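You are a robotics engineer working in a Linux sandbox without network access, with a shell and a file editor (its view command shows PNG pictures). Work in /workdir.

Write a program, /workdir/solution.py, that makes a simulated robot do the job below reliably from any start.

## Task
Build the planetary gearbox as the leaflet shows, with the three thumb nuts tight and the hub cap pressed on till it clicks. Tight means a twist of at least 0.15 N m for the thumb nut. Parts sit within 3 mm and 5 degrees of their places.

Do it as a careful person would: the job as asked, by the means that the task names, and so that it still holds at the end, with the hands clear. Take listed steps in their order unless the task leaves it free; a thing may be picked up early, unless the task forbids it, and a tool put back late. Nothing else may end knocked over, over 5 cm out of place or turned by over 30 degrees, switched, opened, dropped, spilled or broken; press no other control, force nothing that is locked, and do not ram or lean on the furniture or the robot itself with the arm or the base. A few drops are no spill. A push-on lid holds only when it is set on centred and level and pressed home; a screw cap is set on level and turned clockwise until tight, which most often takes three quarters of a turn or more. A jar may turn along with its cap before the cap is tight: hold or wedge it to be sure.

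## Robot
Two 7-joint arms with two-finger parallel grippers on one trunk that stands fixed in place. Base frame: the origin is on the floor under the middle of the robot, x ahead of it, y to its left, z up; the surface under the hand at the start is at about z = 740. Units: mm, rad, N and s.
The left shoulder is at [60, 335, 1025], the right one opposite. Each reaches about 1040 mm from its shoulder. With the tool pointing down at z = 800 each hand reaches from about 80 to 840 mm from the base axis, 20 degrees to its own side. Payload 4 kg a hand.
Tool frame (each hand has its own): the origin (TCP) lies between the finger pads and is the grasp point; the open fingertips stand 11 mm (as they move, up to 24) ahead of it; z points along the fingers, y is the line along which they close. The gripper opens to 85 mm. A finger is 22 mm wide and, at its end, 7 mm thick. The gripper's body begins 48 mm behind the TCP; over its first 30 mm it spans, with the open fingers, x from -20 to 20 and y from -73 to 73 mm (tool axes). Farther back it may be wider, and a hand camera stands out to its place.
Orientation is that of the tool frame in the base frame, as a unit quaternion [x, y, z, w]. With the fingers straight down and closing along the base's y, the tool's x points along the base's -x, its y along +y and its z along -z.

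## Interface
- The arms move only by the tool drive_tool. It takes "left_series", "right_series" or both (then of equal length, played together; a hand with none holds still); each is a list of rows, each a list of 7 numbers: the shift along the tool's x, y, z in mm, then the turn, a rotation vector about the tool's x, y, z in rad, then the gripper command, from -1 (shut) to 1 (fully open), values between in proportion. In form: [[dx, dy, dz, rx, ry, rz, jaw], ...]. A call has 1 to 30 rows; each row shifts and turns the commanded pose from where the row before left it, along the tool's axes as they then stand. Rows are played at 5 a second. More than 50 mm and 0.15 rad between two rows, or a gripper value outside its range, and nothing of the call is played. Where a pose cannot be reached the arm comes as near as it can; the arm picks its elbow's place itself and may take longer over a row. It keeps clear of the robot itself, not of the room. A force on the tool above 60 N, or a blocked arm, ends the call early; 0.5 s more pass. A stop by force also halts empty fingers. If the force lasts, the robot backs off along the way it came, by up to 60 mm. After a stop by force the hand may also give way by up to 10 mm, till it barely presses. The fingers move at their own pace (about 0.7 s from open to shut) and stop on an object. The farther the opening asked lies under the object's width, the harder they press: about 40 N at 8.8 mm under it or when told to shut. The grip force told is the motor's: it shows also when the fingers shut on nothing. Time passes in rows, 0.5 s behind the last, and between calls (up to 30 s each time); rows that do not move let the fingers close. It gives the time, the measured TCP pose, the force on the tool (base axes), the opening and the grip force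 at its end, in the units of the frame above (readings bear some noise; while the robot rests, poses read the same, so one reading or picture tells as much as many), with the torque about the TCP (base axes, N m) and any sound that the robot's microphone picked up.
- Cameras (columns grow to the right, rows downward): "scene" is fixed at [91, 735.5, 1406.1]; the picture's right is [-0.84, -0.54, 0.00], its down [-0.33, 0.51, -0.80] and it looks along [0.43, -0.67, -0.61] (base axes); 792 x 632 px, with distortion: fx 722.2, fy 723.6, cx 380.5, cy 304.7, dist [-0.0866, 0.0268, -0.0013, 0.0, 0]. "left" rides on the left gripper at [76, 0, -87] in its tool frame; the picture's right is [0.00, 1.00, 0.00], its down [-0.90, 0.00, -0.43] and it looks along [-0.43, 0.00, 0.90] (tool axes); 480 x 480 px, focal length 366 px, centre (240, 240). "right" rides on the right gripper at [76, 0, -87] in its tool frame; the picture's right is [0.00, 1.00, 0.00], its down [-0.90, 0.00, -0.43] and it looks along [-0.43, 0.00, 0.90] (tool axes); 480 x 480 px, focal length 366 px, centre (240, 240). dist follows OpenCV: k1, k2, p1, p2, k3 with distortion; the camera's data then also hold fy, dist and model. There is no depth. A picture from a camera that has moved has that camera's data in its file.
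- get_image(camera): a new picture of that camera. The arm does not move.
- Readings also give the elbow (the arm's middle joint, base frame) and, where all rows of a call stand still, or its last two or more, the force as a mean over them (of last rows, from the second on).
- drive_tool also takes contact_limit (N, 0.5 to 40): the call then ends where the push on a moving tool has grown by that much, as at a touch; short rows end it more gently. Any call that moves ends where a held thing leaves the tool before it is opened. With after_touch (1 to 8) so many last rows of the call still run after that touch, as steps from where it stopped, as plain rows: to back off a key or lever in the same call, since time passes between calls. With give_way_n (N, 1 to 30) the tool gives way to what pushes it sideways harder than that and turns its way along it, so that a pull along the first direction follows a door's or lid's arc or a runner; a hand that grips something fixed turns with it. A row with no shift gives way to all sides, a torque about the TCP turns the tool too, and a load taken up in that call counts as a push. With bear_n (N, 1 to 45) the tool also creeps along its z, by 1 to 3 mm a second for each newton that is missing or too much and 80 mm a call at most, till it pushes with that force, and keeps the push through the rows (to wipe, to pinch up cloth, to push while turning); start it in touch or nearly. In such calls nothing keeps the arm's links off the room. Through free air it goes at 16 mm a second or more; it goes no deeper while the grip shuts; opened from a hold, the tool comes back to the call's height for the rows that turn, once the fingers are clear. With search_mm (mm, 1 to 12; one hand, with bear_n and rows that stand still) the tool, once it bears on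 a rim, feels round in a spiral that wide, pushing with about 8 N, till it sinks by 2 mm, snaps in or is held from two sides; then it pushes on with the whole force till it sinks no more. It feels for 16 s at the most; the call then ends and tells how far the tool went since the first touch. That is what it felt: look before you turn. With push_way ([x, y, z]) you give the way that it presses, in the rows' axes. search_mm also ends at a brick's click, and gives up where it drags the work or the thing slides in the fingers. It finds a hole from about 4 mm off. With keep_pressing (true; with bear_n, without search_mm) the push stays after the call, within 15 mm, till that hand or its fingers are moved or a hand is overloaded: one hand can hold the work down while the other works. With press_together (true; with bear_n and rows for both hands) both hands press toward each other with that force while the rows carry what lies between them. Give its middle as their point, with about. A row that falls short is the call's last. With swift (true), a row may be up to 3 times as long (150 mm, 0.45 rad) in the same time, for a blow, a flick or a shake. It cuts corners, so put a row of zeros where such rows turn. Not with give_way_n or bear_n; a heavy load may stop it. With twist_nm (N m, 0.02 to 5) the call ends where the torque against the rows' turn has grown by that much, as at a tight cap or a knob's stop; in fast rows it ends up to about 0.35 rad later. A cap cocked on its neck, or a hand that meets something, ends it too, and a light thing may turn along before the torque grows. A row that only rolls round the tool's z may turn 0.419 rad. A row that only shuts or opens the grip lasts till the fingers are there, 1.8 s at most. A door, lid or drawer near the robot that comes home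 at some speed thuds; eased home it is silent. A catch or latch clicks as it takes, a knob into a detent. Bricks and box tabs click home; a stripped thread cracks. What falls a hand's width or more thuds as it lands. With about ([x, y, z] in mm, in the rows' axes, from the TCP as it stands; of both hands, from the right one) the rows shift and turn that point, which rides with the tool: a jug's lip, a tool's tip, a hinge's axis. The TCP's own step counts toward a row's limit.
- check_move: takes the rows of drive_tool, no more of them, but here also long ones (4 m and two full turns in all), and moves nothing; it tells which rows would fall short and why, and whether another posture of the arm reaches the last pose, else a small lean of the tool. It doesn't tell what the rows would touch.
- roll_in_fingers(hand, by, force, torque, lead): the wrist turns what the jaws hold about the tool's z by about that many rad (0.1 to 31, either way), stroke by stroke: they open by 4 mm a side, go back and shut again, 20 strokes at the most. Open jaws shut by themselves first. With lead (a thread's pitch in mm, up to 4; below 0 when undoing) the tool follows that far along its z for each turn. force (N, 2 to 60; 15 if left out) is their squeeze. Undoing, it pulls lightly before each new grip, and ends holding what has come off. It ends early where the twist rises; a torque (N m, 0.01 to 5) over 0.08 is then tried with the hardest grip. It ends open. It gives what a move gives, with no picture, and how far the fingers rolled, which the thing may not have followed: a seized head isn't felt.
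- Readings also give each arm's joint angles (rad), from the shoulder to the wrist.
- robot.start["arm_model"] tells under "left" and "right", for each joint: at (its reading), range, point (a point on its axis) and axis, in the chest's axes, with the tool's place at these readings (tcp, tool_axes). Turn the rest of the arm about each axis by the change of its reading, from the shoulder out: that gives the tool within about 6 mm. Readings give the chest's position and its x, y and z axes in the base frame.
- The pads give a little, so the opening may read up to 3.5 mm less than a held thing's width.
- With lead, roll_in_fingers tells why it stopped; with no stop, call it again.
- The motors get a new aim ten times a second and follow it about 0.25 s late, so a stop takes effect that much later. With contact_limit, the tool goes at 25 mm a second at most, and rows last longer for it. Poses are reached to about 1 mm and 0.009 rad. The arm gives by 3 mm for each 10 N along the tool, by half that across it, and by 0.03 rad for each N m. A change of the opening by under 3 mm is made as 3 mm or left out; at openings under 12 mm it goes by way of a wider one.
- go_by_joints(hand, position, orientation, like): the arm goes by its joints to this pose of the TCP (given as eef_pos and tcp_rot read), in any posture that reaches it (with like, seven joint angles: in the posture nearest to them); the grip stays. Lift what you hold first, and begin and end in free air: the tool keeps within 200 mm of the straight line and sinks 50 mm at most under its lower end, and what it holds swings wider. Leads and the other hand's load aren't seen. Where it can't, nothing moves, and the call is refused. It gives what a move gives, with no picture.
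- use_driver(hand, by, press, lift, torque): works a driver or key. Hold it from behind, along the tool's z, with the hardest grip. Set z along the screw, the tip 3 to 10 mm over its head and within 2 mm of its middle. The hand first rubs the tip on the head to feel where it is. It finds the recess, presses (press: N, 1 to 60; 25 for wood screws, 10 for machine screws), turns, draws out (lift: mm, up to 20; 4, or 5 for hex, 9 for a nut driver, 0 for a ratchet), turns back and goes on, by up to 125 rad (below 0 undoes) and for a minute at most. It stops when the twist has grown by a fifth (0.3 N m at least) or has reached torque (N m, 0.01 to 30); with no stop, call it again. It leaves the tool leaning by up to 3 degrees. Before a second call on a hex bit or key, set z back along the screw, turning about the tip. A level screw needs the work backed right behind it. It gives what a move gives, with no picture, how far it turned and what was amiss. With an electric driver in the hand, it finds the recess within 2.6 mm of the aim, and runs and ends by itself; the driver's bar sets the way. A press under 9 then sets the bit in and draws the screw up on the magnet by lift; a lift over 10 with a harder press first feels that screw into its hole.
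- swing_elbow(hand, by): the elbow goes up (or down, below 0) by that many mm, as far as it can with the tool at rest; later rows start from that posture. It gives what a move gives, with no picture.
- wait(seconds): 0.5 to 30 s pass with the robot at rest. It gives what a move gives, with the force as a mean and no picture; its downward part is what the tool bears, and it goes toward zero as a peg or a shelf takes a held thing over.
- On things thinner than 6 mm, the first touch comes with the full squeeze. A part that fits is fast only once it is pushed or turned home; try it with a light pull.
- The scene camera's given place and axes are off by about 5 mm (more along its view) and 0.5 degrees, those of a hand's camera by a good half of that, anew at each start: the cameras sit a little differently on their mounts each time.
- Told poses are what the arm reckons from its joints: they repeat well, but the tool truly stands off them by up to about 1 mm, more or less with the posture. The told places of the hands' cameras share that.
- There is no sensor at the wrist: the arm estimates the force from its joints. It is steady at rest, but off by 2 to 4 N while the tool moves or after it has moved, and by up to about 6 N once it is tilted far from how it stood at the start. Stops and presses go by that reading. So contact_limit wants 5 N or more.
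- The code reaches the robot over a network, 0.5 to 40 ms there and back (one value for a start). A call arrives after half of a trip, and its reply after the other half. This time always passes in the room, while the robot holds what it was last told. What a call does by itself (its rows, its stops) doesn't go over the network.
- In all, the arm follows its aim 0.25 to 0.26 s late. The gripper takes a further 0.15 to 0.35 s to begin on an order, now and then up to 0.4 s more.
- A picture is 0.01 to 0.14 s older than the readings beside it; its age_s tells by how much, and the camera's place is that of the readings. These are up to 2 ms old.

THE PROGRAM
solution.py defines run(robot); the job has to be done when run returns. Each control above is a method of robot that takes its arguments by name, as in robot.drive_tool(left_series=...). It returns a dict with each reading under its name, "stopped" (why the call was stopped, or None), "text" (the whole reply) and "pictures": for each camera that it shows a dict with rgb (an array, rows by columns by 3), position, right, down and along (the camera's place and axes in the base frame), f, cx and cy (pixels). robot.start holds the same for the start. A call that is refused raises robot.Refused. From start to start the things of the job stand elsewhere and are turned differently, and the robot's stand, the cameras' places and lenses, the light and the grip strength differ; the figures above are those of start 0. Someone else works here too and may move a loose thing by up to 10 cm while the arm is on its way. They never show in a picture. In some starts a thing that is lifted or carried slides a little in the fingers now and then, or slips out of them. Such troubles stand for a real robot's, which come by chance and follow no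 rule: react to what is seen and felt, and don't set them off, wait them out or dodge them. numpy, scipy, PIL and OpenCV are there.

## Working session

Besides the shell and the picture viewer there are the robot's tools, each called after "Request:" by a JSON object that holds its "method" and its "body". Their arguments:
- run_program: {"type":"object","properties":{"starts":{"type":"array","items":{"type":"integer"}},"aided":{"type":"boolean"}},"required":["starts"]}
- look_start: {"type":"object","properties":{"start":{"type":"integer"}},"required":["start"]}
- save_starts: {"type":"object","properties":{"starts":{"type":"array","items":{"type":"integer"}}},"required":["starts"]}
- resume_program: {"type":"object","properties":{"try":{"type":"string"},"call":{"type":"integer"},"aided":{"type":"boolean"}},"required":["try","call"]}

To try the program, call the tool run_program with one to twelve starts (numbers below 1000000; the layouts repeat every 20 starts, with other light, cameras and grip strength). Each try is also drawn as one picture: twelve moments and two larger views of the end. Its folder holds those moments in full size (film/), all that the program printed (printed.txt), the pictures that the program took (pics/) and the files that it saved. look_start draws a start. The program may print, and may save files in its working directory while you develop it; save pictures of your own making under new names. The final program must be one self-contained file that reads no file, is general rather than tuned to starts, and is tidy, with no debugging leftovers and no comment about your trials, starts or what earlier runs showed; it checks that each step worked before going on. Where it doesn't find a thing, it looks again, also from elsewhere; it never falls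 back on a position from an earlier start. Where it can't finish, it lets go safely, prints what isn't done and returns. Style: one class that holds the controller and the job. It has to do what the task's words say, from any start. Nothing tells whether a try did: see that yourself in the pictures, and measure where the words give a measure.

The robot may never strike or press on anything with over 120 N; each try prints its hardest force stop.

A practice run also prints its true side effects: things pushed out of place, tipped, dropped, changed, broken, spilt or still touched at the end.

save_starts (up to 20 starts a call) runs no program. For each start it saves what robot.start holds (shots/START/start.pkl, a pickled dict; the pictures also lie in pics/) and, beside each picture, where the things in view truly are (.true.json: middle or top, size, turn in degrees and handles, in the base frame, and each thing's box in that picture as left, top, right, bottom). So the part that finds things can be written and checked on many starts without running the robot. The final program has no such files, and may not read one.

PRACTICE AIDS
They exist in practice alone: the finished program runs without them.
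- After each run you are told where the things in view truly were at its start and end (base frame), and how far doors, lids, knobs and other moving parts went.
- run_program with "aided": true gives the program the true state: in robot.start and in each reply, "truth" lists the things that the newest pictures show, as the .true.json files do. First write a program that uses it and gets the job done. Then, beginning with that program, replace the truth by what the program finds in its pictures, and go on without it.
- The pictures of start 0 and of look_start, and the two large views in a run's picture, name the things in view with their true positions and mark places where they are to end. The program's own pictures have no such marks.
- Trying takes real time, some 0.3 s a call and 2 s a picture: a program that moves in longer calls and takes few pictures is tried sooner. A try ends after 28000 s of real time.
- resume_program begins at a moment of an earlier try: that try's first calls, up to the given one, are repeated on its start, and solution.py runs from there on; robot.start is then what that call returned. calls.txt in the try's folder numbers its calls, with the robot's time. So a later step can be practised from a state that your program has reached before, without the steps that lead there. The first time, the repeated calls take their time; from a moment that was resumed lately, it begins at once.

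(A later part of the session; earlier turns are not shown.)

```bash
cd /workdir && cat dev/a_head.py dev/a_const.py dev/b_geom.py
```

```text
"""Builds the planetary gearbox of the leaflet with two arms and their hand cameras.

Lengths are in mm and angles in rad. A pose is a 4 x 4 matrix. A part's own frame has its
origin in the middle of its foot and z along its axis, as it stands in the gearbox.
"""
from collections import namedtuple
from types import SimpleNamespace

import cv2
import numpy as np
from scipy.optimize import least_squares
from scipy.spatial.transform import Rotation

Lobed = namedtuple("Lobed", "count corners")  # the corners of one lobe, as (degrees, radius)
# edges names those of a solid's outer edges that show in pictures: (f)oot, (t)op, (s)ides
Solid = namedtuple("Solid", "foot top outer inner edges x y", defaults=(0, "fts", 0, 0))
Rim = namedtuple("Rim", "z outline x y", defaults=(0, 0))
# fold: in how many turns about its axis a shape looks the same (0: in all)
Shape = namedtuple("Shape", "colour fold solids rims gap", defaults=((), 1.0))
Fit = namedtuple("Fit", "pose support count")
Part = namedtuple("Part", "name pose support")
# band: the heights where the pads may bear; levels: those that the fingertips may go down to;
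# fold and phase (degrees): the ways round the part's axis; middle: how far from that axis;
# ledge: the height of what stands out under the band
Grip = namedtuple("Grip", "width band levels fold phase middle ledge", defaults=(24, 0, 0, -np.inf))
# tool is the tool's pose in the part's frame
Hold = namedtuple("Hold", "hand tool width opening cost")
# goal is the pose to which the part is carried: its seat, or else a better place on the table
Plan = namedtuple("Plan", "cost part hold goal seats")
# entry: the height where the part meets its pin or hole; across and period (degrees): how the fingers may stand
# play: how far above its seat the part may stand when it is let go
Seat = namedtuple("Seat", "name x y z entry across period play", defaults=(0, 0, 3.0))

UP = np.array([0.0, 0.0, 1.0])
TABLE = 740.0
BOARD_TOP = TABLE + 9
SIDE = {"left": 1, "right": -1}
OTHER = {"left": "right", "right": "left"}

# The robot
DOWN = np.diag([-1.0, 1.0, -1.0, 1.0])
FINGER_REACH = ((0, 21, 34, 51, 68, 85), (24.2, 24.2, 23.2, 20.7, 17.0, 11.0))
CAMERA_PLACE = (76.3, 0.0, -87.2)
CAMERA_AXES = ((0, -0.9024, -0.4309), (1, 0, 0), (0, -0.4309, 0.9024))
SHOULDER = (60.0, 335.0, 1025.0)
WRIST_BEHIND_TCP = 309.4
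UPPER_ARM, FOREARM = 420.7, 314.3
HAND_BODY = [((-20, -73, -78), (20, 73, -48)), ((55, -19, -110), (100, 19, -84)), ((-57, -38, -125), (40, 38, -86)),
             ((-40, -45, -170), (82, 45, -140))]
WRIST = ((-50, -50, -370), (50, 50, -170))

# Pictures and maps
FAINT_EDGE = 0.03
SEEN = 0.35  # the least support of a shape that is really there
MAP_CORNER, MAP_CELL, MAP_SIZE = np.array([150.0, -700.0]), 2.0, (400, 700)

# Handling
TRIES = 10
LEVEL = np.radians(7)
APPROACH = 36.0
HOVER = 64.0
NUDGES = ((0, 0), (0, 0), (0.7, 0), (-0.7, 0), (0, 0.7), (0, -0.7), (1.4, 0), (-1.4, 0))
WRIGGLES = {"planet": (0.12, -0.24, -0.12, 0.48, -0.24), "ring": (0.04, -0.08, -0.04, 0.16, -0.08), "wheel": (0.14,) * 9}
THREAD_PITCH = 1.25
STROKE = np.radians(210)
TIGHT = 0.15  # N m
NUT_PRESS, CAP_PRESS = 48.0, 32.0  # N

# The things of the job
PINS = [(36 * np.cos(a), 36 * np.sin(a)) for a in np.radians([90, 210, 330])]
SCREWS = [(x, y) for x in (-65, 65) for y in (-65, 65)]
PLATE_EDGE = Lobed(4, [(41.08, 103.48), (43.6, 105.86), (46.4, 105.86), (48.92, 103.48)])
BOARD_EDGE = Lobed(2, [(42.955, 198.12), (137.045, 198.12)])
TEETH = Lobed(12, [(-7.9, 14.5), (-6.6, 17.7), (-2.4, 20.7), (2.4, 20.7), (6.6, 17.7), (7.9, 14.5)])
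RING_TEETH = Lobed(36, [(-3.5, 57.3), (-2.5, 53.8), (-1.0, 51.2), (1.0, 51.2), (2.5, 53.8), (3.5, 57.3)])
SOCKET = Lobed(6, [(0, 7.2)])
KNURL = Lobed(12, [(-15, 11.6), (0, 12.5)])
WHEEL_EDGE = Lobed(8, [(-22.5, 22.9), (-12, 23.7), (-4, 24.9), (4, 24.9), (12, 23.7)])
SPIDER_ARMS = Lobed(3, [(67, 16), (77.5, 28.5), (102.5, 28.5), (113, 16), (130, 16), (150, 16), (170, 16)])
SHAPES = {
    "plate": Shape("grey", 1, [Solid(0, 7.6, PLATE_EDGE, 0, "t")] + [Solid(8, 50, 3.8, 0, "s", *p) for p in PINS],
                   [Rim(9.9, 65.15), Rim(9.9, 58.15), Rim(16.1, 2.8)] + [Rim(7.0, 4.2, *p) for p in SCREWS]
                   + [Rim(52, 2.95, *p) for p in PINS] + [Rim(8.6, 6.3, *p) for p in PINS + [(0, 0)]], 2.0),
    "board": Shape("wood", 2, [Solid(0, 9, BOARD_EDGE, 0, "t")], (), 5.0),
    "bearing": Shape("grey", 0, [Solid(0, 7, 10.9, 4.6, "s")],
                     [Rim(z, r) for z in (0, 7) for r in (10.55, 9.35, 6.2, 4.6)], 0.8),
    "sun": Shape("yellow", 6, [Solid(0, 7, 14.3, 11, "f"), Solid(7, 13.9, 14.6, 0, "t"), Solid(1.5, 12, TEETH, 14, "ft"),
                               Solid(14, 25, 10.1, SOCKET, "ts")], [Rim(0, 11), Rim(25, SOCKET)]),
    "planet": Shape("orange", 12, [Solid(0, 7, 14.3, 11, "f"), Solid(7, 13.9, 14.6, 7.9, "t"), Solid(1.5, 12, TEETH, 14, "ft")],
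                    [Rim(0, 11), Rim(6.8, 7.8), Rim(13.3, 7.55)]),
    "ring": Shape("teal", 36, [Solid(0, 13.6, 64.4, 57.5, "ft"), Solid(0.8, 13.2, 60, RING_TEETH, "")],
                  [Rim(0.8, RING_TEETH), Rim(13.2, RING_TEETH)], 1.5),
    "spacer": Shape("grey", 0, [Solid(0, 18, 6.85, 4.7)], [Rim(0.6, 4.2), Rim(17.4, 4.2)], 0.7),
    "spider": Shape("grey", 3, [Solid(0.3, 7.7, SPIDER_ARMS, 9.4, "ft")] + [Solid(0.3, 7.7, 10.4, 5.5, "fts", *p) for p in PINS],
                    [Rim(z, r, *p) for z in (0, 8) for r, p in zip((9.4, 5.5, 5.5, 5.5), [(0, 0)] + PINS)]),
    "nut": Shape("yellow", 12, [Solid(0, 4, 8, 5, "fs"), Solid(4, 14.1, KNURL, 5)], [Rim(0.6, 4.55), Rim(13.4, 4.55)], 0.8),
    "wheel": Shape("blue", 8, [Solid(0, 11, 6.5, 0, "fs"), Solid(11, 35, 7.8, 0, "fs"), Solid(35.3, 46.8, WHEEL_EDGE, 4.7)],
                   [Rim(46.3, 4.25)]),
    "cap": Shape("grey", 0, [Solid(0.6, 5, 3.9, 0, "s"), Solid(5, 13.3, 11), Solid(13.3, 15.2, 9.2, 0, "t")], [Rim(0, 3.3)], 0.8),
}
TWO_FACED = ("bearing", "ring", "spacer", "spider")
GRIPS = {
    "bearing": Grip(22, (0.5, 6.5), (1.5,)),
    "sun": Grip(20, (14.5, 24.5), (15.5, 17.5), ledge=14.5),
    "planet": Grip(40.2, (2, 12), (3.5, 6), 12, 15),
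    "ring": Grip(14, (1, 13), (3,), 36, 0, 57.8),
    "spacer": Grip(14, (1, 17), (10,)),
    "spider": Grip(63.5, (0.5, 7.5), (1.5,), 3, 0, 15.25),
    "nut": Grip(25, (4.5, 13.5), (5.5, 7.5)),
    "wheel": Grip(50, (36, 46), (37.5,)),
    "cap": Grip(22, (5.5, 13), (6.5,)),
}
# The least, the usual and the largest area in mm² of a part's patch in a picture from above
AREAS = {"bearing": (250, 400, 650), "sun": (650, 1150, 1900), "planet": (400, 1050, 1800), "ring": (5000, 14400, 20000),
         "spacer": (50, 170, 420), "spider": (1300, 2400, 3500), "nut": (230, 470, 750), "wheel": (650, 2100, 3200),
         "cap": (170, 400, 650)}
TALLEST = {"grey": 31, "yellow": 40, "orange": 42, "teal": 26, "blue": 60}
LEAFLET = [
    Seat("bearing", 0, 0, 9.5, 16, 0, 60),
    *[Seat("bearing", *pin, 9.5, 52, 120 * k, 180) for k, pin in enumerate(PINS)],
    Seat("sun", 0, 0, 9.5, 16.5),
    *[Seat("planet", *pin, 9.5, 23.5, 120 * k, 180) for k, pin in enumerate(PINS)],
    Seat("ring", 0, 0, 10, 23.5, 30, 120),
    *[Seat("spacer", *pin, 16.5, 52, 120 * k, 180) for k, pin in enumerate(PINS)],
    Seat("spider", 0, 0, 34.5, 52),
    *[Seat("nut", *pin, 42.8, 52, play=8.2) for pin in PINS],
    Seat("wheel", 0, 0, 24, 34.5),
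    Seat("cap", 0, 0, 66.5, 71, play=3.6),
]
# Pegs and holders of the parts boards, from a board's middle
FIXTURES = {
    "left": [(-105, y) for y in (-90, -30, 30, 90)] + [(35, y) for y in (-70, 10, 90)],
    "right": [(-110, y) for y in (-85, -20, 40, 100)] + [(-30, -85), (88, -78)],
}


class Setback(Exception):
    """A step went wrong and can be tried anew."""


class Unfinished(Exception):
    """The job cannot go on."""


class GearboxBuilder:
    """The controller of both arms and the job."""

    def __init__(self, robot):
        self.robot = robot
        self.reading = robot.start
        self.models = {name: self.model(shape) for name, shape in SHAPES.items()}
        self.nominal_mount = self.pose(CAMERA_PLACE, Rotation.from_matrix(CAMERA_AXES).as_matrix())
        self.mount = dict.fromkeys(SIDE, self.nominal_mount)
        self.aim = {hand: self.tool(hand) for hand in SIDE}
        self.opening = dict.fromkeys(SIDE, 85.0)
        self.wood = {}
        self.plate = None
        self.boards = []
        self.ground = np.full(MAP_SIZE, TABLE, np.float32)
        self.clutter = self.ground.copy()
        self.top_of_table = np.ones(MAP_SIZE, bool)
        self.sightings = []
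        self.built = []
        self.working = "left"
        self.held = None
        self.bad_grasps = []
        self.clicked = False

    # ------------------------------------------------------------------ geometry

    @staticmethod
    def pose(shift=(0, 0, 0), turn=(0, 0, 0)):
        """The pose with this origin and this rotation (a vector or a matrix)."""
        turn = np.asarray(turn, float)
        out = np.eye(4)
        out[:3, :3] = turn if turn.ndim == 2 else cv2.Rodrigues(turn)[0]
        out[:3, 3] = shift
        return out

    @classmethod
    def spin(cls, angle):
        return cls.pose(turn=(0, 0, angle))

    @staticmethod
    def rotvec(matrix):
        return Rotation.from_matrix(matrix[..., :3, :3]).as_rotvec()

    @classmethod
    def apart(cls, a, b):
        """How far two poses lie apart, with a turn counted at a lever of 100 mm."""
        between = np.linalg.inv(a) @ b
        return np.linalg.norm(between[:3, 3]) + 100 * np.linalg.norm(cls.rotvec(between))

    @staticmethod
    def carry(pose, points):
        return np.asarray(points, float) @ pose[:3, :3].T + pose[:3, 3]

    @staticmethod
    def carry_all(poses, points):
        return points @ np.swapaxes(poses[:, :3, :3], 1, 2) + poses[:, None, :3, 3]

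    @staticmethod
    def corners(low, high):
        return np.array(np.meshgrid(*zip(low, high))).reshape(3, -1).T

    @staticmethod
    def wrap(angle, period=2 * np.pi):
        return (angle + period / 2) % period - period / 2

    @staticmethod
    def tilt(pose):
        return np.arccos(np.clip(pose[2, 2], -1, 1))

    @staticmethod
    def yaw(pose):
        return np.arctan2(pose[1, 0] - pose[0, 1], pose[0, 0] + pose[1, 1])

    @staticmethod
    def polygon(outline):
        """The corners of a radius or of a Lobed outline."""
        if isinstance(outline, Lobed):
            angle = np.radians([a + 360 * k / outline.count
                                for k in range(outline.count) for a, _ in outline.corners])
            radius = np.tile([r for _, r in outline.corners], outline.count)
        else:
            angle, radius = np.linspace(0, 2 * np.pi, 72, endpoint=False), outline
        return np.c_[radius * np.cos(angle), radius * np.sin(angle)]

    @classmethod
    def along_outline(cls, outline, gap):
        """Evenly spaced points on an outline, and its direction there."""
        corners = cls.polygon(outline)
        sides = np.roll(corners, -1, 0) - corners
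        length = np.linalg.norm(sides, axis=1)
        ends = np.cumsum(length)
        count = max(12, int(ends[-1] / gap))
        at = (np.arange(count) + 0.5) * ends[-1] / count
        k = np.searchsorted(ends, at)
        way = sides[k] / length[k, None]
        return corners[k] + way * (at - ends[k] + length[k])[:, None], way

    @classmethod
    def radii(cls, outline):
        """An outline's radius for each whole degree from -180 to 180."""
        points, _ = cls.along_outline(outline or 1e-3, 0.1)
        return np.interp(np.arange(-180, 181), np.degrees(np.arctan2(points[:, 1], points[:, 0])),
                         np.linalg.norm(points, axis=1), period=360)

    @classmethod
    def model(cls, shape):
        """What the camera can see of a shape: points on its edges, and its solids."""
        rims = [Rim(z, s.outer, s.x, s.y) for s in shape.solids
                for z, key in ((s.foot, "f"), (s.top, "t")) if key in s.edges]
        points, ways = [], []
        for rim in rims + list(shape.rims):
            xy, way = cls.along_outline(rim.outline, shape.gap)
            points.append(np.c_[xy + (rim.x, rim.y), np.full(len(xy), rim.z)])
            ways.append(np.c_[way, np.zeros(len(xy))])
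        hulls = []
        for s in shape.solids:
            xy = cls.along_outline(s.outer, 4.0)[0] + (s.x, s.y)
            hulls.append(np.vstack([np.c_[xy, np.full(len(xy), z)] for z in (s.foot, s.top)]))
        height = max(s.top for s in shape.solids)
        return SimpleNamespace(
            shape=shape, points=np.vstack(points), ways=np.vstack(ways), hulls=hulls,
            tables=[(s, cls.radii(s.outer), cls.radii(s.inner)) for s in shape.solids],
            height=height, middle=np.array([0, 0, height / 2]),
            radius=max(np.linalg.norm(h[:, :2], axis=1).max() for h in hulls))
```

Request:
{"method": "resume_program", "body": {"try": "013_start12", "call": 349}}

```text
start 12: the program crashed; ended at 429 s after 1 calls; force stops 0; side effects: none; picture: runs/022_start12/film.png
truly, at the start (base frame, mm): gearbox plate middle [528.0, -10.0, 766.0], turned -80.0 degrees; ball bearing middle [344.0, 325.0, 758.0], turned -87.0 degrees; ball bearing middle [346.0, 266.0, 758.0], turned -87.0 degrees; ball bearing middle [349.0, 206.0, 758.0], turned -87.0 degrees; ball bearing middle [352.0, 146.0, 758.0], turned -87.0 degrees; planet gear middle [420.0, 334.0, 756.0], turned 173.0 degrees; gear spacer middle [589.0, 263.0, 758.0], turned -119.0 degrees; planet gear middle [418.0, 239.0, 756.0], turned -76.0 degrees; gear spacer middle [482.0, 185.0, 758.0], turned 45.0 degrees; planet gear middle [421.0, 138.0, 756.0], turned -28.0 degrees; gear spacer middle [494.0, 131.0, 758.0], turned 85.0 degrees; sun gear middle [498.0, 272.0, 761.0], turned -80.0 degrees; ring gear middle [503.0, -183.0, 756.0], turned -88.0 degrees; spider plate middle [565.0, -343.0, 758.0], turned -73.0 degrees; hand wheel middle [404.0, -364.0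, 772.0], turned -165.0 degrees; thumb nut middle [404.0, -166.0, 756.0], turned -77.0 degrees
truly, at the end (base frame, mm): gearbox plate middle [528.0, -10.0, 766.0], turned -80.0 degrees; planet gear middle [563.0, -4.0, 757.0], turned 95.0 degrees; gear spacer middle [563.0, -4.0, 766.0], turned 159.0 degrees; planet gear middle [505.0, 18.0, 757.0], turned -27.0 degrees; planet gear middle [515.0, -43.0, 757.0], turned -27.0 degrees; sun gear middle [528.0, -10.0, 762.0], turned -60.0 degrees; ring gear middle [528.0, -9.0, 757.0], turned -137.0 degrees; spider plate middle [536.0, -8.0, 779.0], turned -80.0 degrees; hand wheel middle [404.0, -364.0, 772.0], turned -165.0 degrees; thumb nut middle [404.0, -166.0, 756.0], turned -77.0 degrees; thumb nut middle [305.0, -142.0, 747.0], turned 117.0 degrees; thumb nut middle [370.0, -276.0, 756.0], turned -93.0 degrees; hub cap middle [288.0, -314.0, 748.0], turned -175.0 degrees; leaflet middle [788.0, -81.0, 873.0], turned -98.0 degrees; parts board middle [480.0, -262.0, 756.0], turned -93.0 degrees; parts board middle [452.0, 240.0, 750.0], turned -87.0 degrees
Traceback (most recent call last):
  File "solution.py", line 1688, in run
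    g.install(seat)
    ~~~~~~~~~^^^^^^
  File "solution.py", line 1582, in install
    self.keep(len(self.built)); tr(seat.name)
    ~~~~~~~~~^^^^^^^^^^^^^^^^^
  File "solution.py", line 1565, in keep
    self.states[key] = (self.robot.n, zlib.compress(pickle.dumps({k: v for k, v in vars(self).items() if k not in ('robot', 'models', 'log', 'states', 'reading', 't0')}), 1))
                                                    ~~~~~~~~~~~~^^^^^^^^^^^^^^^^^^^^^^^^^^^^^^^^^^^^^^^^^^^^^^^^^^^^^^^^^^^^^^^^^^^^^^^^^^^^^^^^^^^^^^^^^^^^^^^^^^^^^^^^^
AttributeError: Can't get local object 'run.<locals>.<lambda>'

During handling of the above exception, another exception occurred:

Traceback (most recent call last):
  File "solution.py", line 1695, in run
    g.keep('end')
    ~~~~~~^^^^^^^
  File "solution.py", line 1565, in keep
    self.states[key] = (self.robot.n, zlib.compress(pickle.dumps({k: v for k, v in vars(self).items() if k not in ('robot', 'models', 'log', 'states', 'reading', 't0')}), 1))
                                                    ~~~~~~~~~~~~^^^^^^^^^^^^^^^^^^^^^^^^^^^^^^^^^^^^^^^^^^^^^^^^^^^^^^^^^^^^^^^^^^^^^^^^^^^^^^^^^^^^^^^^^^^^^^^^^^^^^^^^^
AttributeError: Can't get local object 'run.<locals>.<lambda>'
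```

```bash
cd /workdir && cat dev/c_fit.py dev/d_move.py
```

```text
    # ------------------------------------------------------------------ fitting shapes to pictures

    def make_view(self, hand, picture, tool, width):
        """A picture with the hand's state, its colour slopes and its hues."""
        rgb = cv2.GaussianBlur(picture["rgb"].astype(np.float32), (0, 0), 0.7)
        mixed = rgb @ np.float32([[1 / 3, 0.8, 0.4], [1 / 3, -0.8, 0.4], [1 / 3, 0, -0.8]])
        level = cv2.GaussianBlur(mixed[..., 0], (0, 0), 3)[..., None] + 40
        slopes = [cv2.Scharr(mixed, cv2.CV_32F, *way) / (32 * level) for way in ((1, 0), (0, 1))]
        logs = np.log(rgb + 6)
        return SimpleNamespace(
            hand=hand, tool=tool, width=width, focal=picture["f"], slopes=slopes, light=mixed[..., 0],
            centre=np.array([picture["cx"], picture["cy"]]) - 0.5, hue=logs[..., :2] - logs[..., 1:])

    def camera(self, view):
        return view.tool @ self.mount[view.hand]

    def project(self, view, points):
        camera = self.camera(view)
        local = (points - camera[:3, 3]) @ camera[:3, :3]
        return view.centre + view.focal * local[..., :2] / np.maximum(local[..., 2:], 1.0)

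    def ray(self, view, pixel):
        """The camera's place and the unit direction through a pixel."""
        camera = self.camera(view)
        way = camera[:3, :3] @ np.r_[(pixel - view.centre) / view.focal, 1]
        return camera[:3, 3], way / np.linalg.norm(way)

    def on_level(self, view, pixel, z):
        eye, way = self.ray(view, pixel)
        return eye + way * (z - eye[2]) / way[2]

    @staticmethod
    def tip(width):
        """How far the fingertips stand ahead of the TCP at this opening."""
        return float(np.interp(width, *FINGER_REACH))

    def finger_boxes(self, width):
        """Low and high corners of boxes round the finger on the tool's +y side."""
        tip, half = self.tip(width), width / 2
        return [((-11, half, tip - 38), (11, half + 7, tip)),
                ((-9, half + 7, tip - 38), (9, half + 13, tip - 7)),
                ((-19, max(half - 6, 0), -80), (19, max(half + 30, 45), tip - 36))]

    def behind_fingers(self, view, points, margin):
        to_tool = np.linalg.inv(view.tool)
        eye = self.mount[view.hand][:3, 3]
        way = self.carry(to_tool, points) - eye + 1e-9
        hidden = np.zeros(len(points), bool)
        for low, high in self.finger_boxes(view.width):
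            for side in ((1, 1, 1), (1, -1, 1)):
                a = ((np.array(low) - margin) * side - eye) / way
                b = ((np.array(high) + margin) * side - eye) / way
                hidden |= np.minimum(a, b).max(1) < np.minimum(np.maximum(a, b).min(1), 1)
        return hidden

    @staticmethod
    def behind_solids(model, points, eye):
        """Which points a shape hides from the eye, all in the shape's frame."""
        way = eye - points
        way = way / np.linalg.norm(way, axis=1, keepdims=True) + 1e-9
        hidden = np.zeros(len(points), bool)
        flat = (way[:, :2] ** 2).sum(1)
        for solid, outer, inner in model.tables:
            offset = points[:, :2] - (solid.x, solid.y)
            nearest = -(offset * way[:, :2]).sum(1) / flat
            half = np.sqrt(np.maximum(nearest ** 2 - ((offset ** 2).sum(1) - outer.max() ** 2) / flat, 0))
            levels = (np.array([[solid.foot + 0.1], [solid.top - 0.1]]) - points[:, 2]) / way[:, 2]
            first = np.maximum(np.maximum(levels.min(0), nearest - half), 0.4)
            last = np.minimum(levels.max(0), nearest + half)
            k = np.flatnonzero((last > first) & ~hidden)
            at = first[k, None] + (last - first)[k, None] * np.linspace(0, 1, 7)
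            x, y = offset[k, :1] + way[k, :1] * at, offset[k, 1:] + way[k, 1:2] * at
            radius, degree = np.hypot(x, y), (np.degrees(np.arctan2(y, x)) + 180.5).astype(int)
            hidden[k] = ((radius < outer[degree] - 0.12) & (radius > inner[degree] + 0.12)).any(1)
        return hidden

    def visible_edges(self, model, pose, view, others):
        """Edge points and directions, in the shape's frame, that this view should show."""
        eye = self.camera(view)[:3, 3]
        own_eye = self.carry(np.linalg.inv(pose), eye)
        points, ways = [model.points], [model.ways]
        for solid, outer, _ in model.tables:
            to_eye = own_eye[:2] - (solid.x, solid.y)
            radius = np.percentile(outer, 85)
            if "s" in solid.edges and np.linalg.norm(to_eye) > 1.5 * radius:
                z = np.arange(solid.foot + 0.5, solid.top, model.shape.gap)
                for side in (-1, 1):
                    angle = np.arctan2(to_eye[1], to_eye[0]) + side * np.arccos(radius / np.linalg.norm(to_eye))
                    foot = (solid.x + radius * np.cos(angle), solid.y + radius * np.sin(angle), 0)
                    points.append(foot + np.outer(z, UP))
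                    ways.append(np.tile(UP, (len(z), 1)))
        points, ways = np.vstack(points), np.vstack(ways)
        world = self.carry(pose, points)
        pixels = self.project(view, world)
        seen = ((pixels > 4) & (pixels < 2 * view.centre - 4)).all(1)
        seen &= ~self.behind_solids(model, points, own_eye) & ~self.behind_fingers(view, world, 0.5)
        for name, at in others:
            back = np.linalg.inv(at)
            seen &= ~self.behind_solids(self.models[name], self.carry(back, world), self.carry(back, eye))
        return points[seen], ways[seen]

    def match_edges(self, view, points, ways, reach):
        """For each edge point the way across the edge in the picture, how many pixels that way
        the picture's edge lies, and how well that is supported (0 to 1)."""
        pixels = self.project(view, points)
        along = self.project(view, points + 0.1 * ways) - pixels
        along /= np.linalg.norm(along, axis=1, keepdims=True) + 1e-9
        across = along[:, ::-1] * (1, -1)
        step = 0.5 if reach < 3 else 1.0
        offsets = np.arange(-round(2 * reach / step) - 1, round(2 * reach / step) + 2) * step
        grid = (pixels[:, None] + across[:, None] * offsets[:, None]).astype(np.float32)
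        dx, dy = (cv2.remap(slope, grid, None, cv2.INTER_CUBIC) for slope in view.slopes)
        nx, ny = across[:, None, :1].astype(np.float32), across[:, None, 1:].astype(np.float32)
        slope = np.sqrt(((dx * nx + dy * ny) ** 2).sum(2))
        askew = np.sqrt(((dy * nx - dx * ny) ** 2).sum(2))[:, 1:-1]
        before, peak, after = slope[:, :-2], slope[:, 1:-1], slope[:, 2:]
        found = offsets[1:-1] + step * 0.5 * (after - before) / np.maximum(2 * peak - before - after, 1e-6)
        strength = np.maximum(peak - askew, 0) * ((peak >= before) & (peak > after))
        support = strength / (strength + FAINT_EDGE) * np.exp(-0.5 * (found / reach) ** 2)
        best = np.arange(len(pixels)), support.argmax(1)
        return pixels, across, np.where(support[best] > 0, found[best], 0), support[best]

    def fit(self, name, pose, views, slack, reaches=(5, 3, 2, 1.5, 1, 1), others=(), frame=None):
        """Moves a shape till its edges lie on those of the pictures.

        slack is how far the given pose may be off: three shifts and three turns, in the axes of
        frame. Returns the pose, the mean support of its edges and the number of edge points.
        """
        model, start = self.models[name], pose
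        axes = np.eye(3) if frame is None else frame[:3, :3]
        stiffness = np.diag(1 / np.square(slack))
        support = np.zeros(0)
        for turn, reach in enumerate(tuple(reaches) + (1,)):
            if turn % 2 == 0:
                edges = [(view, *self.visible_edges(model, pose, view, others)) for view in views]
            middle = self.carry(pose, model.middle)
            rows, misses, supports = [], [], []
            for view, points, ways in edges:
                if len(points):
                    world, camera = self.carry(pose, points), self.camera(view)
                    pixels, across, miss, weight = self.match_edges(view, world, ways @ pose[:3, :3].T, reach)
                    lean = ((pixels - view.centre) * across).sum(1) / view.focal
                    depth = (world - camera[:3, 3]) @ camera[:3, 2]
                    pull = np.c_[across, -lean] @ camera[:3, :3].T * (view.focal / depth)[:, None]
                    rows.append(np.c_[pull @ axes, np.cross(world - middle, pull) @ axes])
                    misses.append(miss)
                    supports.append(weight)
            if not rows:
                return Fit(start, 0.0, 0)
            rows, misses, support = np.vstack(rows), np.concatenate(misses), np.concatenate(supports)
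            if turn == len(reaches):
                break
            gone = np.r_[(middle - self.carry(start, model.middle)) @ axes, self.rotvec(pose @ np.linalg.inv(start)) @ axes]
            weighted = rows.T * support / (reach + 1) ** 2
            change = np.linalg.solve(weighted @ rows + stiffness, weighted @ misses - stiffness @ gone)
            pose = self.pose(middle + axes @ change[:3], axes @ change[3:]) @ self.pose(-middle) @ pose
        return Fit(pose, float(support.mean()), len(support))


    # ------------------------------------------------------------------ moving

    def tool(self, hand):
        return self.pose(self.reading[hand + "_eef_pos"], Rotation.from_quat(self.reading[hand + "_tcp_rot"]).as_matrix())

    def width(self, hand):
        return self.reading[hand + "_width"]

    def upright(self, hand, position, turn=0.0):
        """The tool pointing down, turned by so much from the wrist's usual place."""
        return self.pose(position) @ self.spin(SIDE[hand] * np.pi / 2 + turn) @ DOWN

    def wrist_turn(self, hand, tools):
        """The tool's rotation vector from the wrist's usual place."""
        return self.rotvec(tools @ self.upright(hand, (0, 0, 0)).T)

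    def strain(self, hand, tools):
        """How hard each pose is for the arm: near 0 when easy, 10 at the end of its reach."""
        wrist = tools[..., :3, 3] - WRIST_BEHIND_TCP * tools[..., :3, 2] - np.array(SHOULDER) * (1, SIDE[hand], 1)
        far, heading = np.linalg.norm(wrist, axis=-1), np.arctan2(wrist[..., 1], wrist[..., 0])
        slope = np.arcsin(wrist[..., 2] / far) - np.arccos(np.clip((far ** 2 + FOREARM ** 2 - UPPER_ARM ** 2) / (2 * far * FOREARM), -1, 1))
        forearm = np.stack([np.cos(slope) * np.cos(heading), np.cos(slope) * np.sin(heading), np.sin(slope)], -1)
        bend = np.arccos((forearm * tools[..., :3, 2]).sum(-1))
        turn, across = self.wrist_turn(hand, tools)[..., 2], -SIDE[hand] * tools[..., 1, 3]
        limits = [(far - 695) / 35, (280 - far) / 36, (bend - 1.7) / 0.28, (0.6 - bend) / 0.4,
                  (-0.9 - SIDE[hand] * (turn - heading)) / 0.5, (np.abs(turn) - 2.0) / 0.9, (across - 80) / 160, 0 * far]
        return 10 * np.max(limits, axis=0) ** 3 + 0.15 * np.abs(turn) + across.clip(-100) / 200 + 0.5

    def path(self, hand, start, goal, step, turn_step=0.145):
        """Poses on the straight way to the goal, turning through the wrist's usual place."""
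        turns = self.wrist_turn(hand, np.array([start, goal]))
        shift = goal[:3, 3] - start[:3, 3]
        count = max(1, int(np.ceil(max(np.linalg.norm(shift) / step, np.linalg.norm(turns[1] - turns[0]) / turn_step))))
        usual = self.upright(hand, (0, 0, 0))
        return [self.pose(start[:3, 3] + shift * s, turns[0] + (turns[1] - turns[0]) * s) @ usual
                for s in np.arange(1, count + 1) / count]

    def rows(self, hand, poses):
        jaw = float(np.clip(self.opening[hand] / 42.5 - 1, -1, 1))
        steps = [np.linalg.inv(a) @ b for a, b in zip([self.aim[hand]] + poses, poses)]
        return {hand + "_series": [np.r_[s[:3, 3], self.rotvec(s), jaw].round(6).tolist() for s in steps]}

    def within_reach(self, hand, *goals):
        """Whether the arm can go through these poses."""
        self.park(OTHER[hand])
        poses = [self.aim[hand]]
        for goal in goals:
            poses += self.path(hand, poses[-1], goal, 400, 1.0)
        return "fall short" not in self.robot.check_move(**self.rows(hand, poses[1:]))["text"]

    def drive(self, hand, poses, **options):
        """Plays one row for each pose. Returns why the call stopped early, or None."""
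        self.reading = self.robot.drive_tool(**self.rows(hand, poses), **options)
        self.aim[hand] = poses[-1]
        self.clicked |= "snap" in str(self.reading.get("heard"))
        return self.reading["stopped"]

    def move(self, hand, *goals, step=45.0, opening=None, rest=0, **options):
        """Drives through the goals in straight lines. Returns why it stopped early, or None."""
        if opening is not None:
            self.opening[hand] = opening
        poses = [self.aim[hand]]
        for goal in goals:
            poses += self.path(hand, poses[-1], goal, step)
        poses = poses[1:] + [poses[-1]] * rest
        for first in range(0, len(poses), 30):
            stopped = self.drive(hand, poses[first:first + 30], **options)
            there, aim = self.tool(hand), self.aim[hand]
            if stopped and "is now the measured one" in stopped:
                self.aim[hand] = there
            elif options and (stopped or "bear_n" in options):
                self.aim[hand] = self.pose(there[:3, 2] * ((there - aim)[:3, 3] @ there[:3, 2])) @ aim
            elif stopped or self.apart(there, aim) > 7:
                self.aim[hand], stopped = there, stopped or "the pose was not reached"
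            self.check_hold(hand)
            if stopped:
                return stopped
        return None

    def steer(self, hand, goal, within=0.35, **options):
        """Drives to the goal in free air and takes out what the readings say is left."""
        stopped = self.move(hand, goal, rest=1, **options)
        for _ in range(3):
            off = np.linalg.inv(goal) @ self.tool(hand)
            if stopped or np.linalg.norm(off[:2, 3]) < within:
                break
            self.aim[hand] = self.aim[hand] @ self.pose(0.7 * off[:3, 3], 0.7 * self.rotvec(off))
            stopped = self.move(hand, goal, rest=1)
        return stopped

    def lifted(self, tool, height):
        return self.pose((0, 0, height)) @ tool

    def backed(self, tool, distance):
        return tool @ self.pose((0, 0, -distance))

    def rise(self, hand, tool):
        """How far this pose has to rise for the hand and its load to clear the things on the table."""
        points = self.hand_points(0, 0)
        if self.held and self.held.hand == hand:
            points = np.vstack([points, self.carry(self.held.pose, np.vstack(self.models[self.held.name].hulls))])
        tallest = max([TABLE + 52] + [TABLE + pose[2, 3] + self.models[name].height for name, pose in self.built])
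        return tallest + 12 - self.carry(tool, points)[:, 2].min()

    def travel(self, hand, goal, **options):
        """Goes to the goal by way of a safe height. Returns why it could not, or None."""
        ends = (self.aim[hand], goal)
        height = max(tool[2, 3] + self.rise(hand, tool) for tool in [ends[0]] + self.path(hand, *ends, np.inf, 0.3))
        ways = [self.lifted(end, height - end[2, 3]) for end in ends if height > end[2, 3] + 1]
        return self.move(hand, *ways, goal, **options)

    def set_posture(self, hand):
        """Brings the arm to its resting place by its joints, with the elbow up."""
        self.move(hand, self.lifted(self.aim[hand], max(930 - self.aim[hand][2, 3], 0)))
        spot, side = self.upright(hand, (400, SIDE[hand] * 390, 1000)), SIDE[hand]
        self.reading = self.robot.go_by_joints(
            hand=hand, position=spot[:3, 3].tolist(), orientation=Rotation.from_matrix(spot[:3, :3]).as_quat().tolist(),
            like=[-0.16, 0.0, 0.0, 1.9, 0.0, 1.25, 1.73])
        self.aim[hand] = self.tool(hand)

    def park(self, hand):
        spot = self.upright(hand, (400, SIDE[hand] * 390, 1000))
        if np.linalg.norm(self.aim[hand][:3, 3] - spot[:3, 3]) > 10 and self.travel(hand, spot, opening=85):
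            self.set_posture(hand)

    def reach(self, hand, goal, **options):
        """Travels to the goal, from a fresh posture if need be. Returns whether it got there."""
        self.park(OTHER[hand])
        self.working = hand
        step = 30 if self.held else 45
        if not self.travel(hand, goal, step=step, rest=1, **options):
            return True
        self.set_posture(hand)
        return not self.travel(hand, goal, step=step, rest=1, **options)

    def look(self, hand):
        """Takes a picture with the hand at rest in free air."""
        picture = self.robot.get_image(camera=hand)["pictures"][hand]
        axes = Rotation.from_matrix(np.array([picture["right"], picture["down"], picture["along"]]).T).as_matrix()
        tool = self.pose(self.reading[hand + "_eef_pos"], axes @ self.nominal_mount[:3, :3].T)
        return self.make_view(hand, picture, tool, self.width(hand))

    def look_at(self, hand, place, offset, turn=0.0):
        """Takes a picture with the place at this offset from the TCP, in the tool's axes."""
        tool = self.upright(hand, place, turn) @ self.pose(-np.array(offset))
        points = self.carry(tool, self.hand_points(0, 85))
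        needed = (self.ground[self.cells(points)] + 20 - points[:, 2]).max()
        self.reach(hand, self.lifted(tool, np.clip(needed, 0, 80)), opening=85)
        return self.look(hand)

    def nearer_hand(self, place):
        """The hand that best points down on this place; the one at work, if it does about as well."""
        return min(SIDE, key=lambda hand: self.strain(hand, self.upright(hand, place)) + 2 * (hand != self.working))
```

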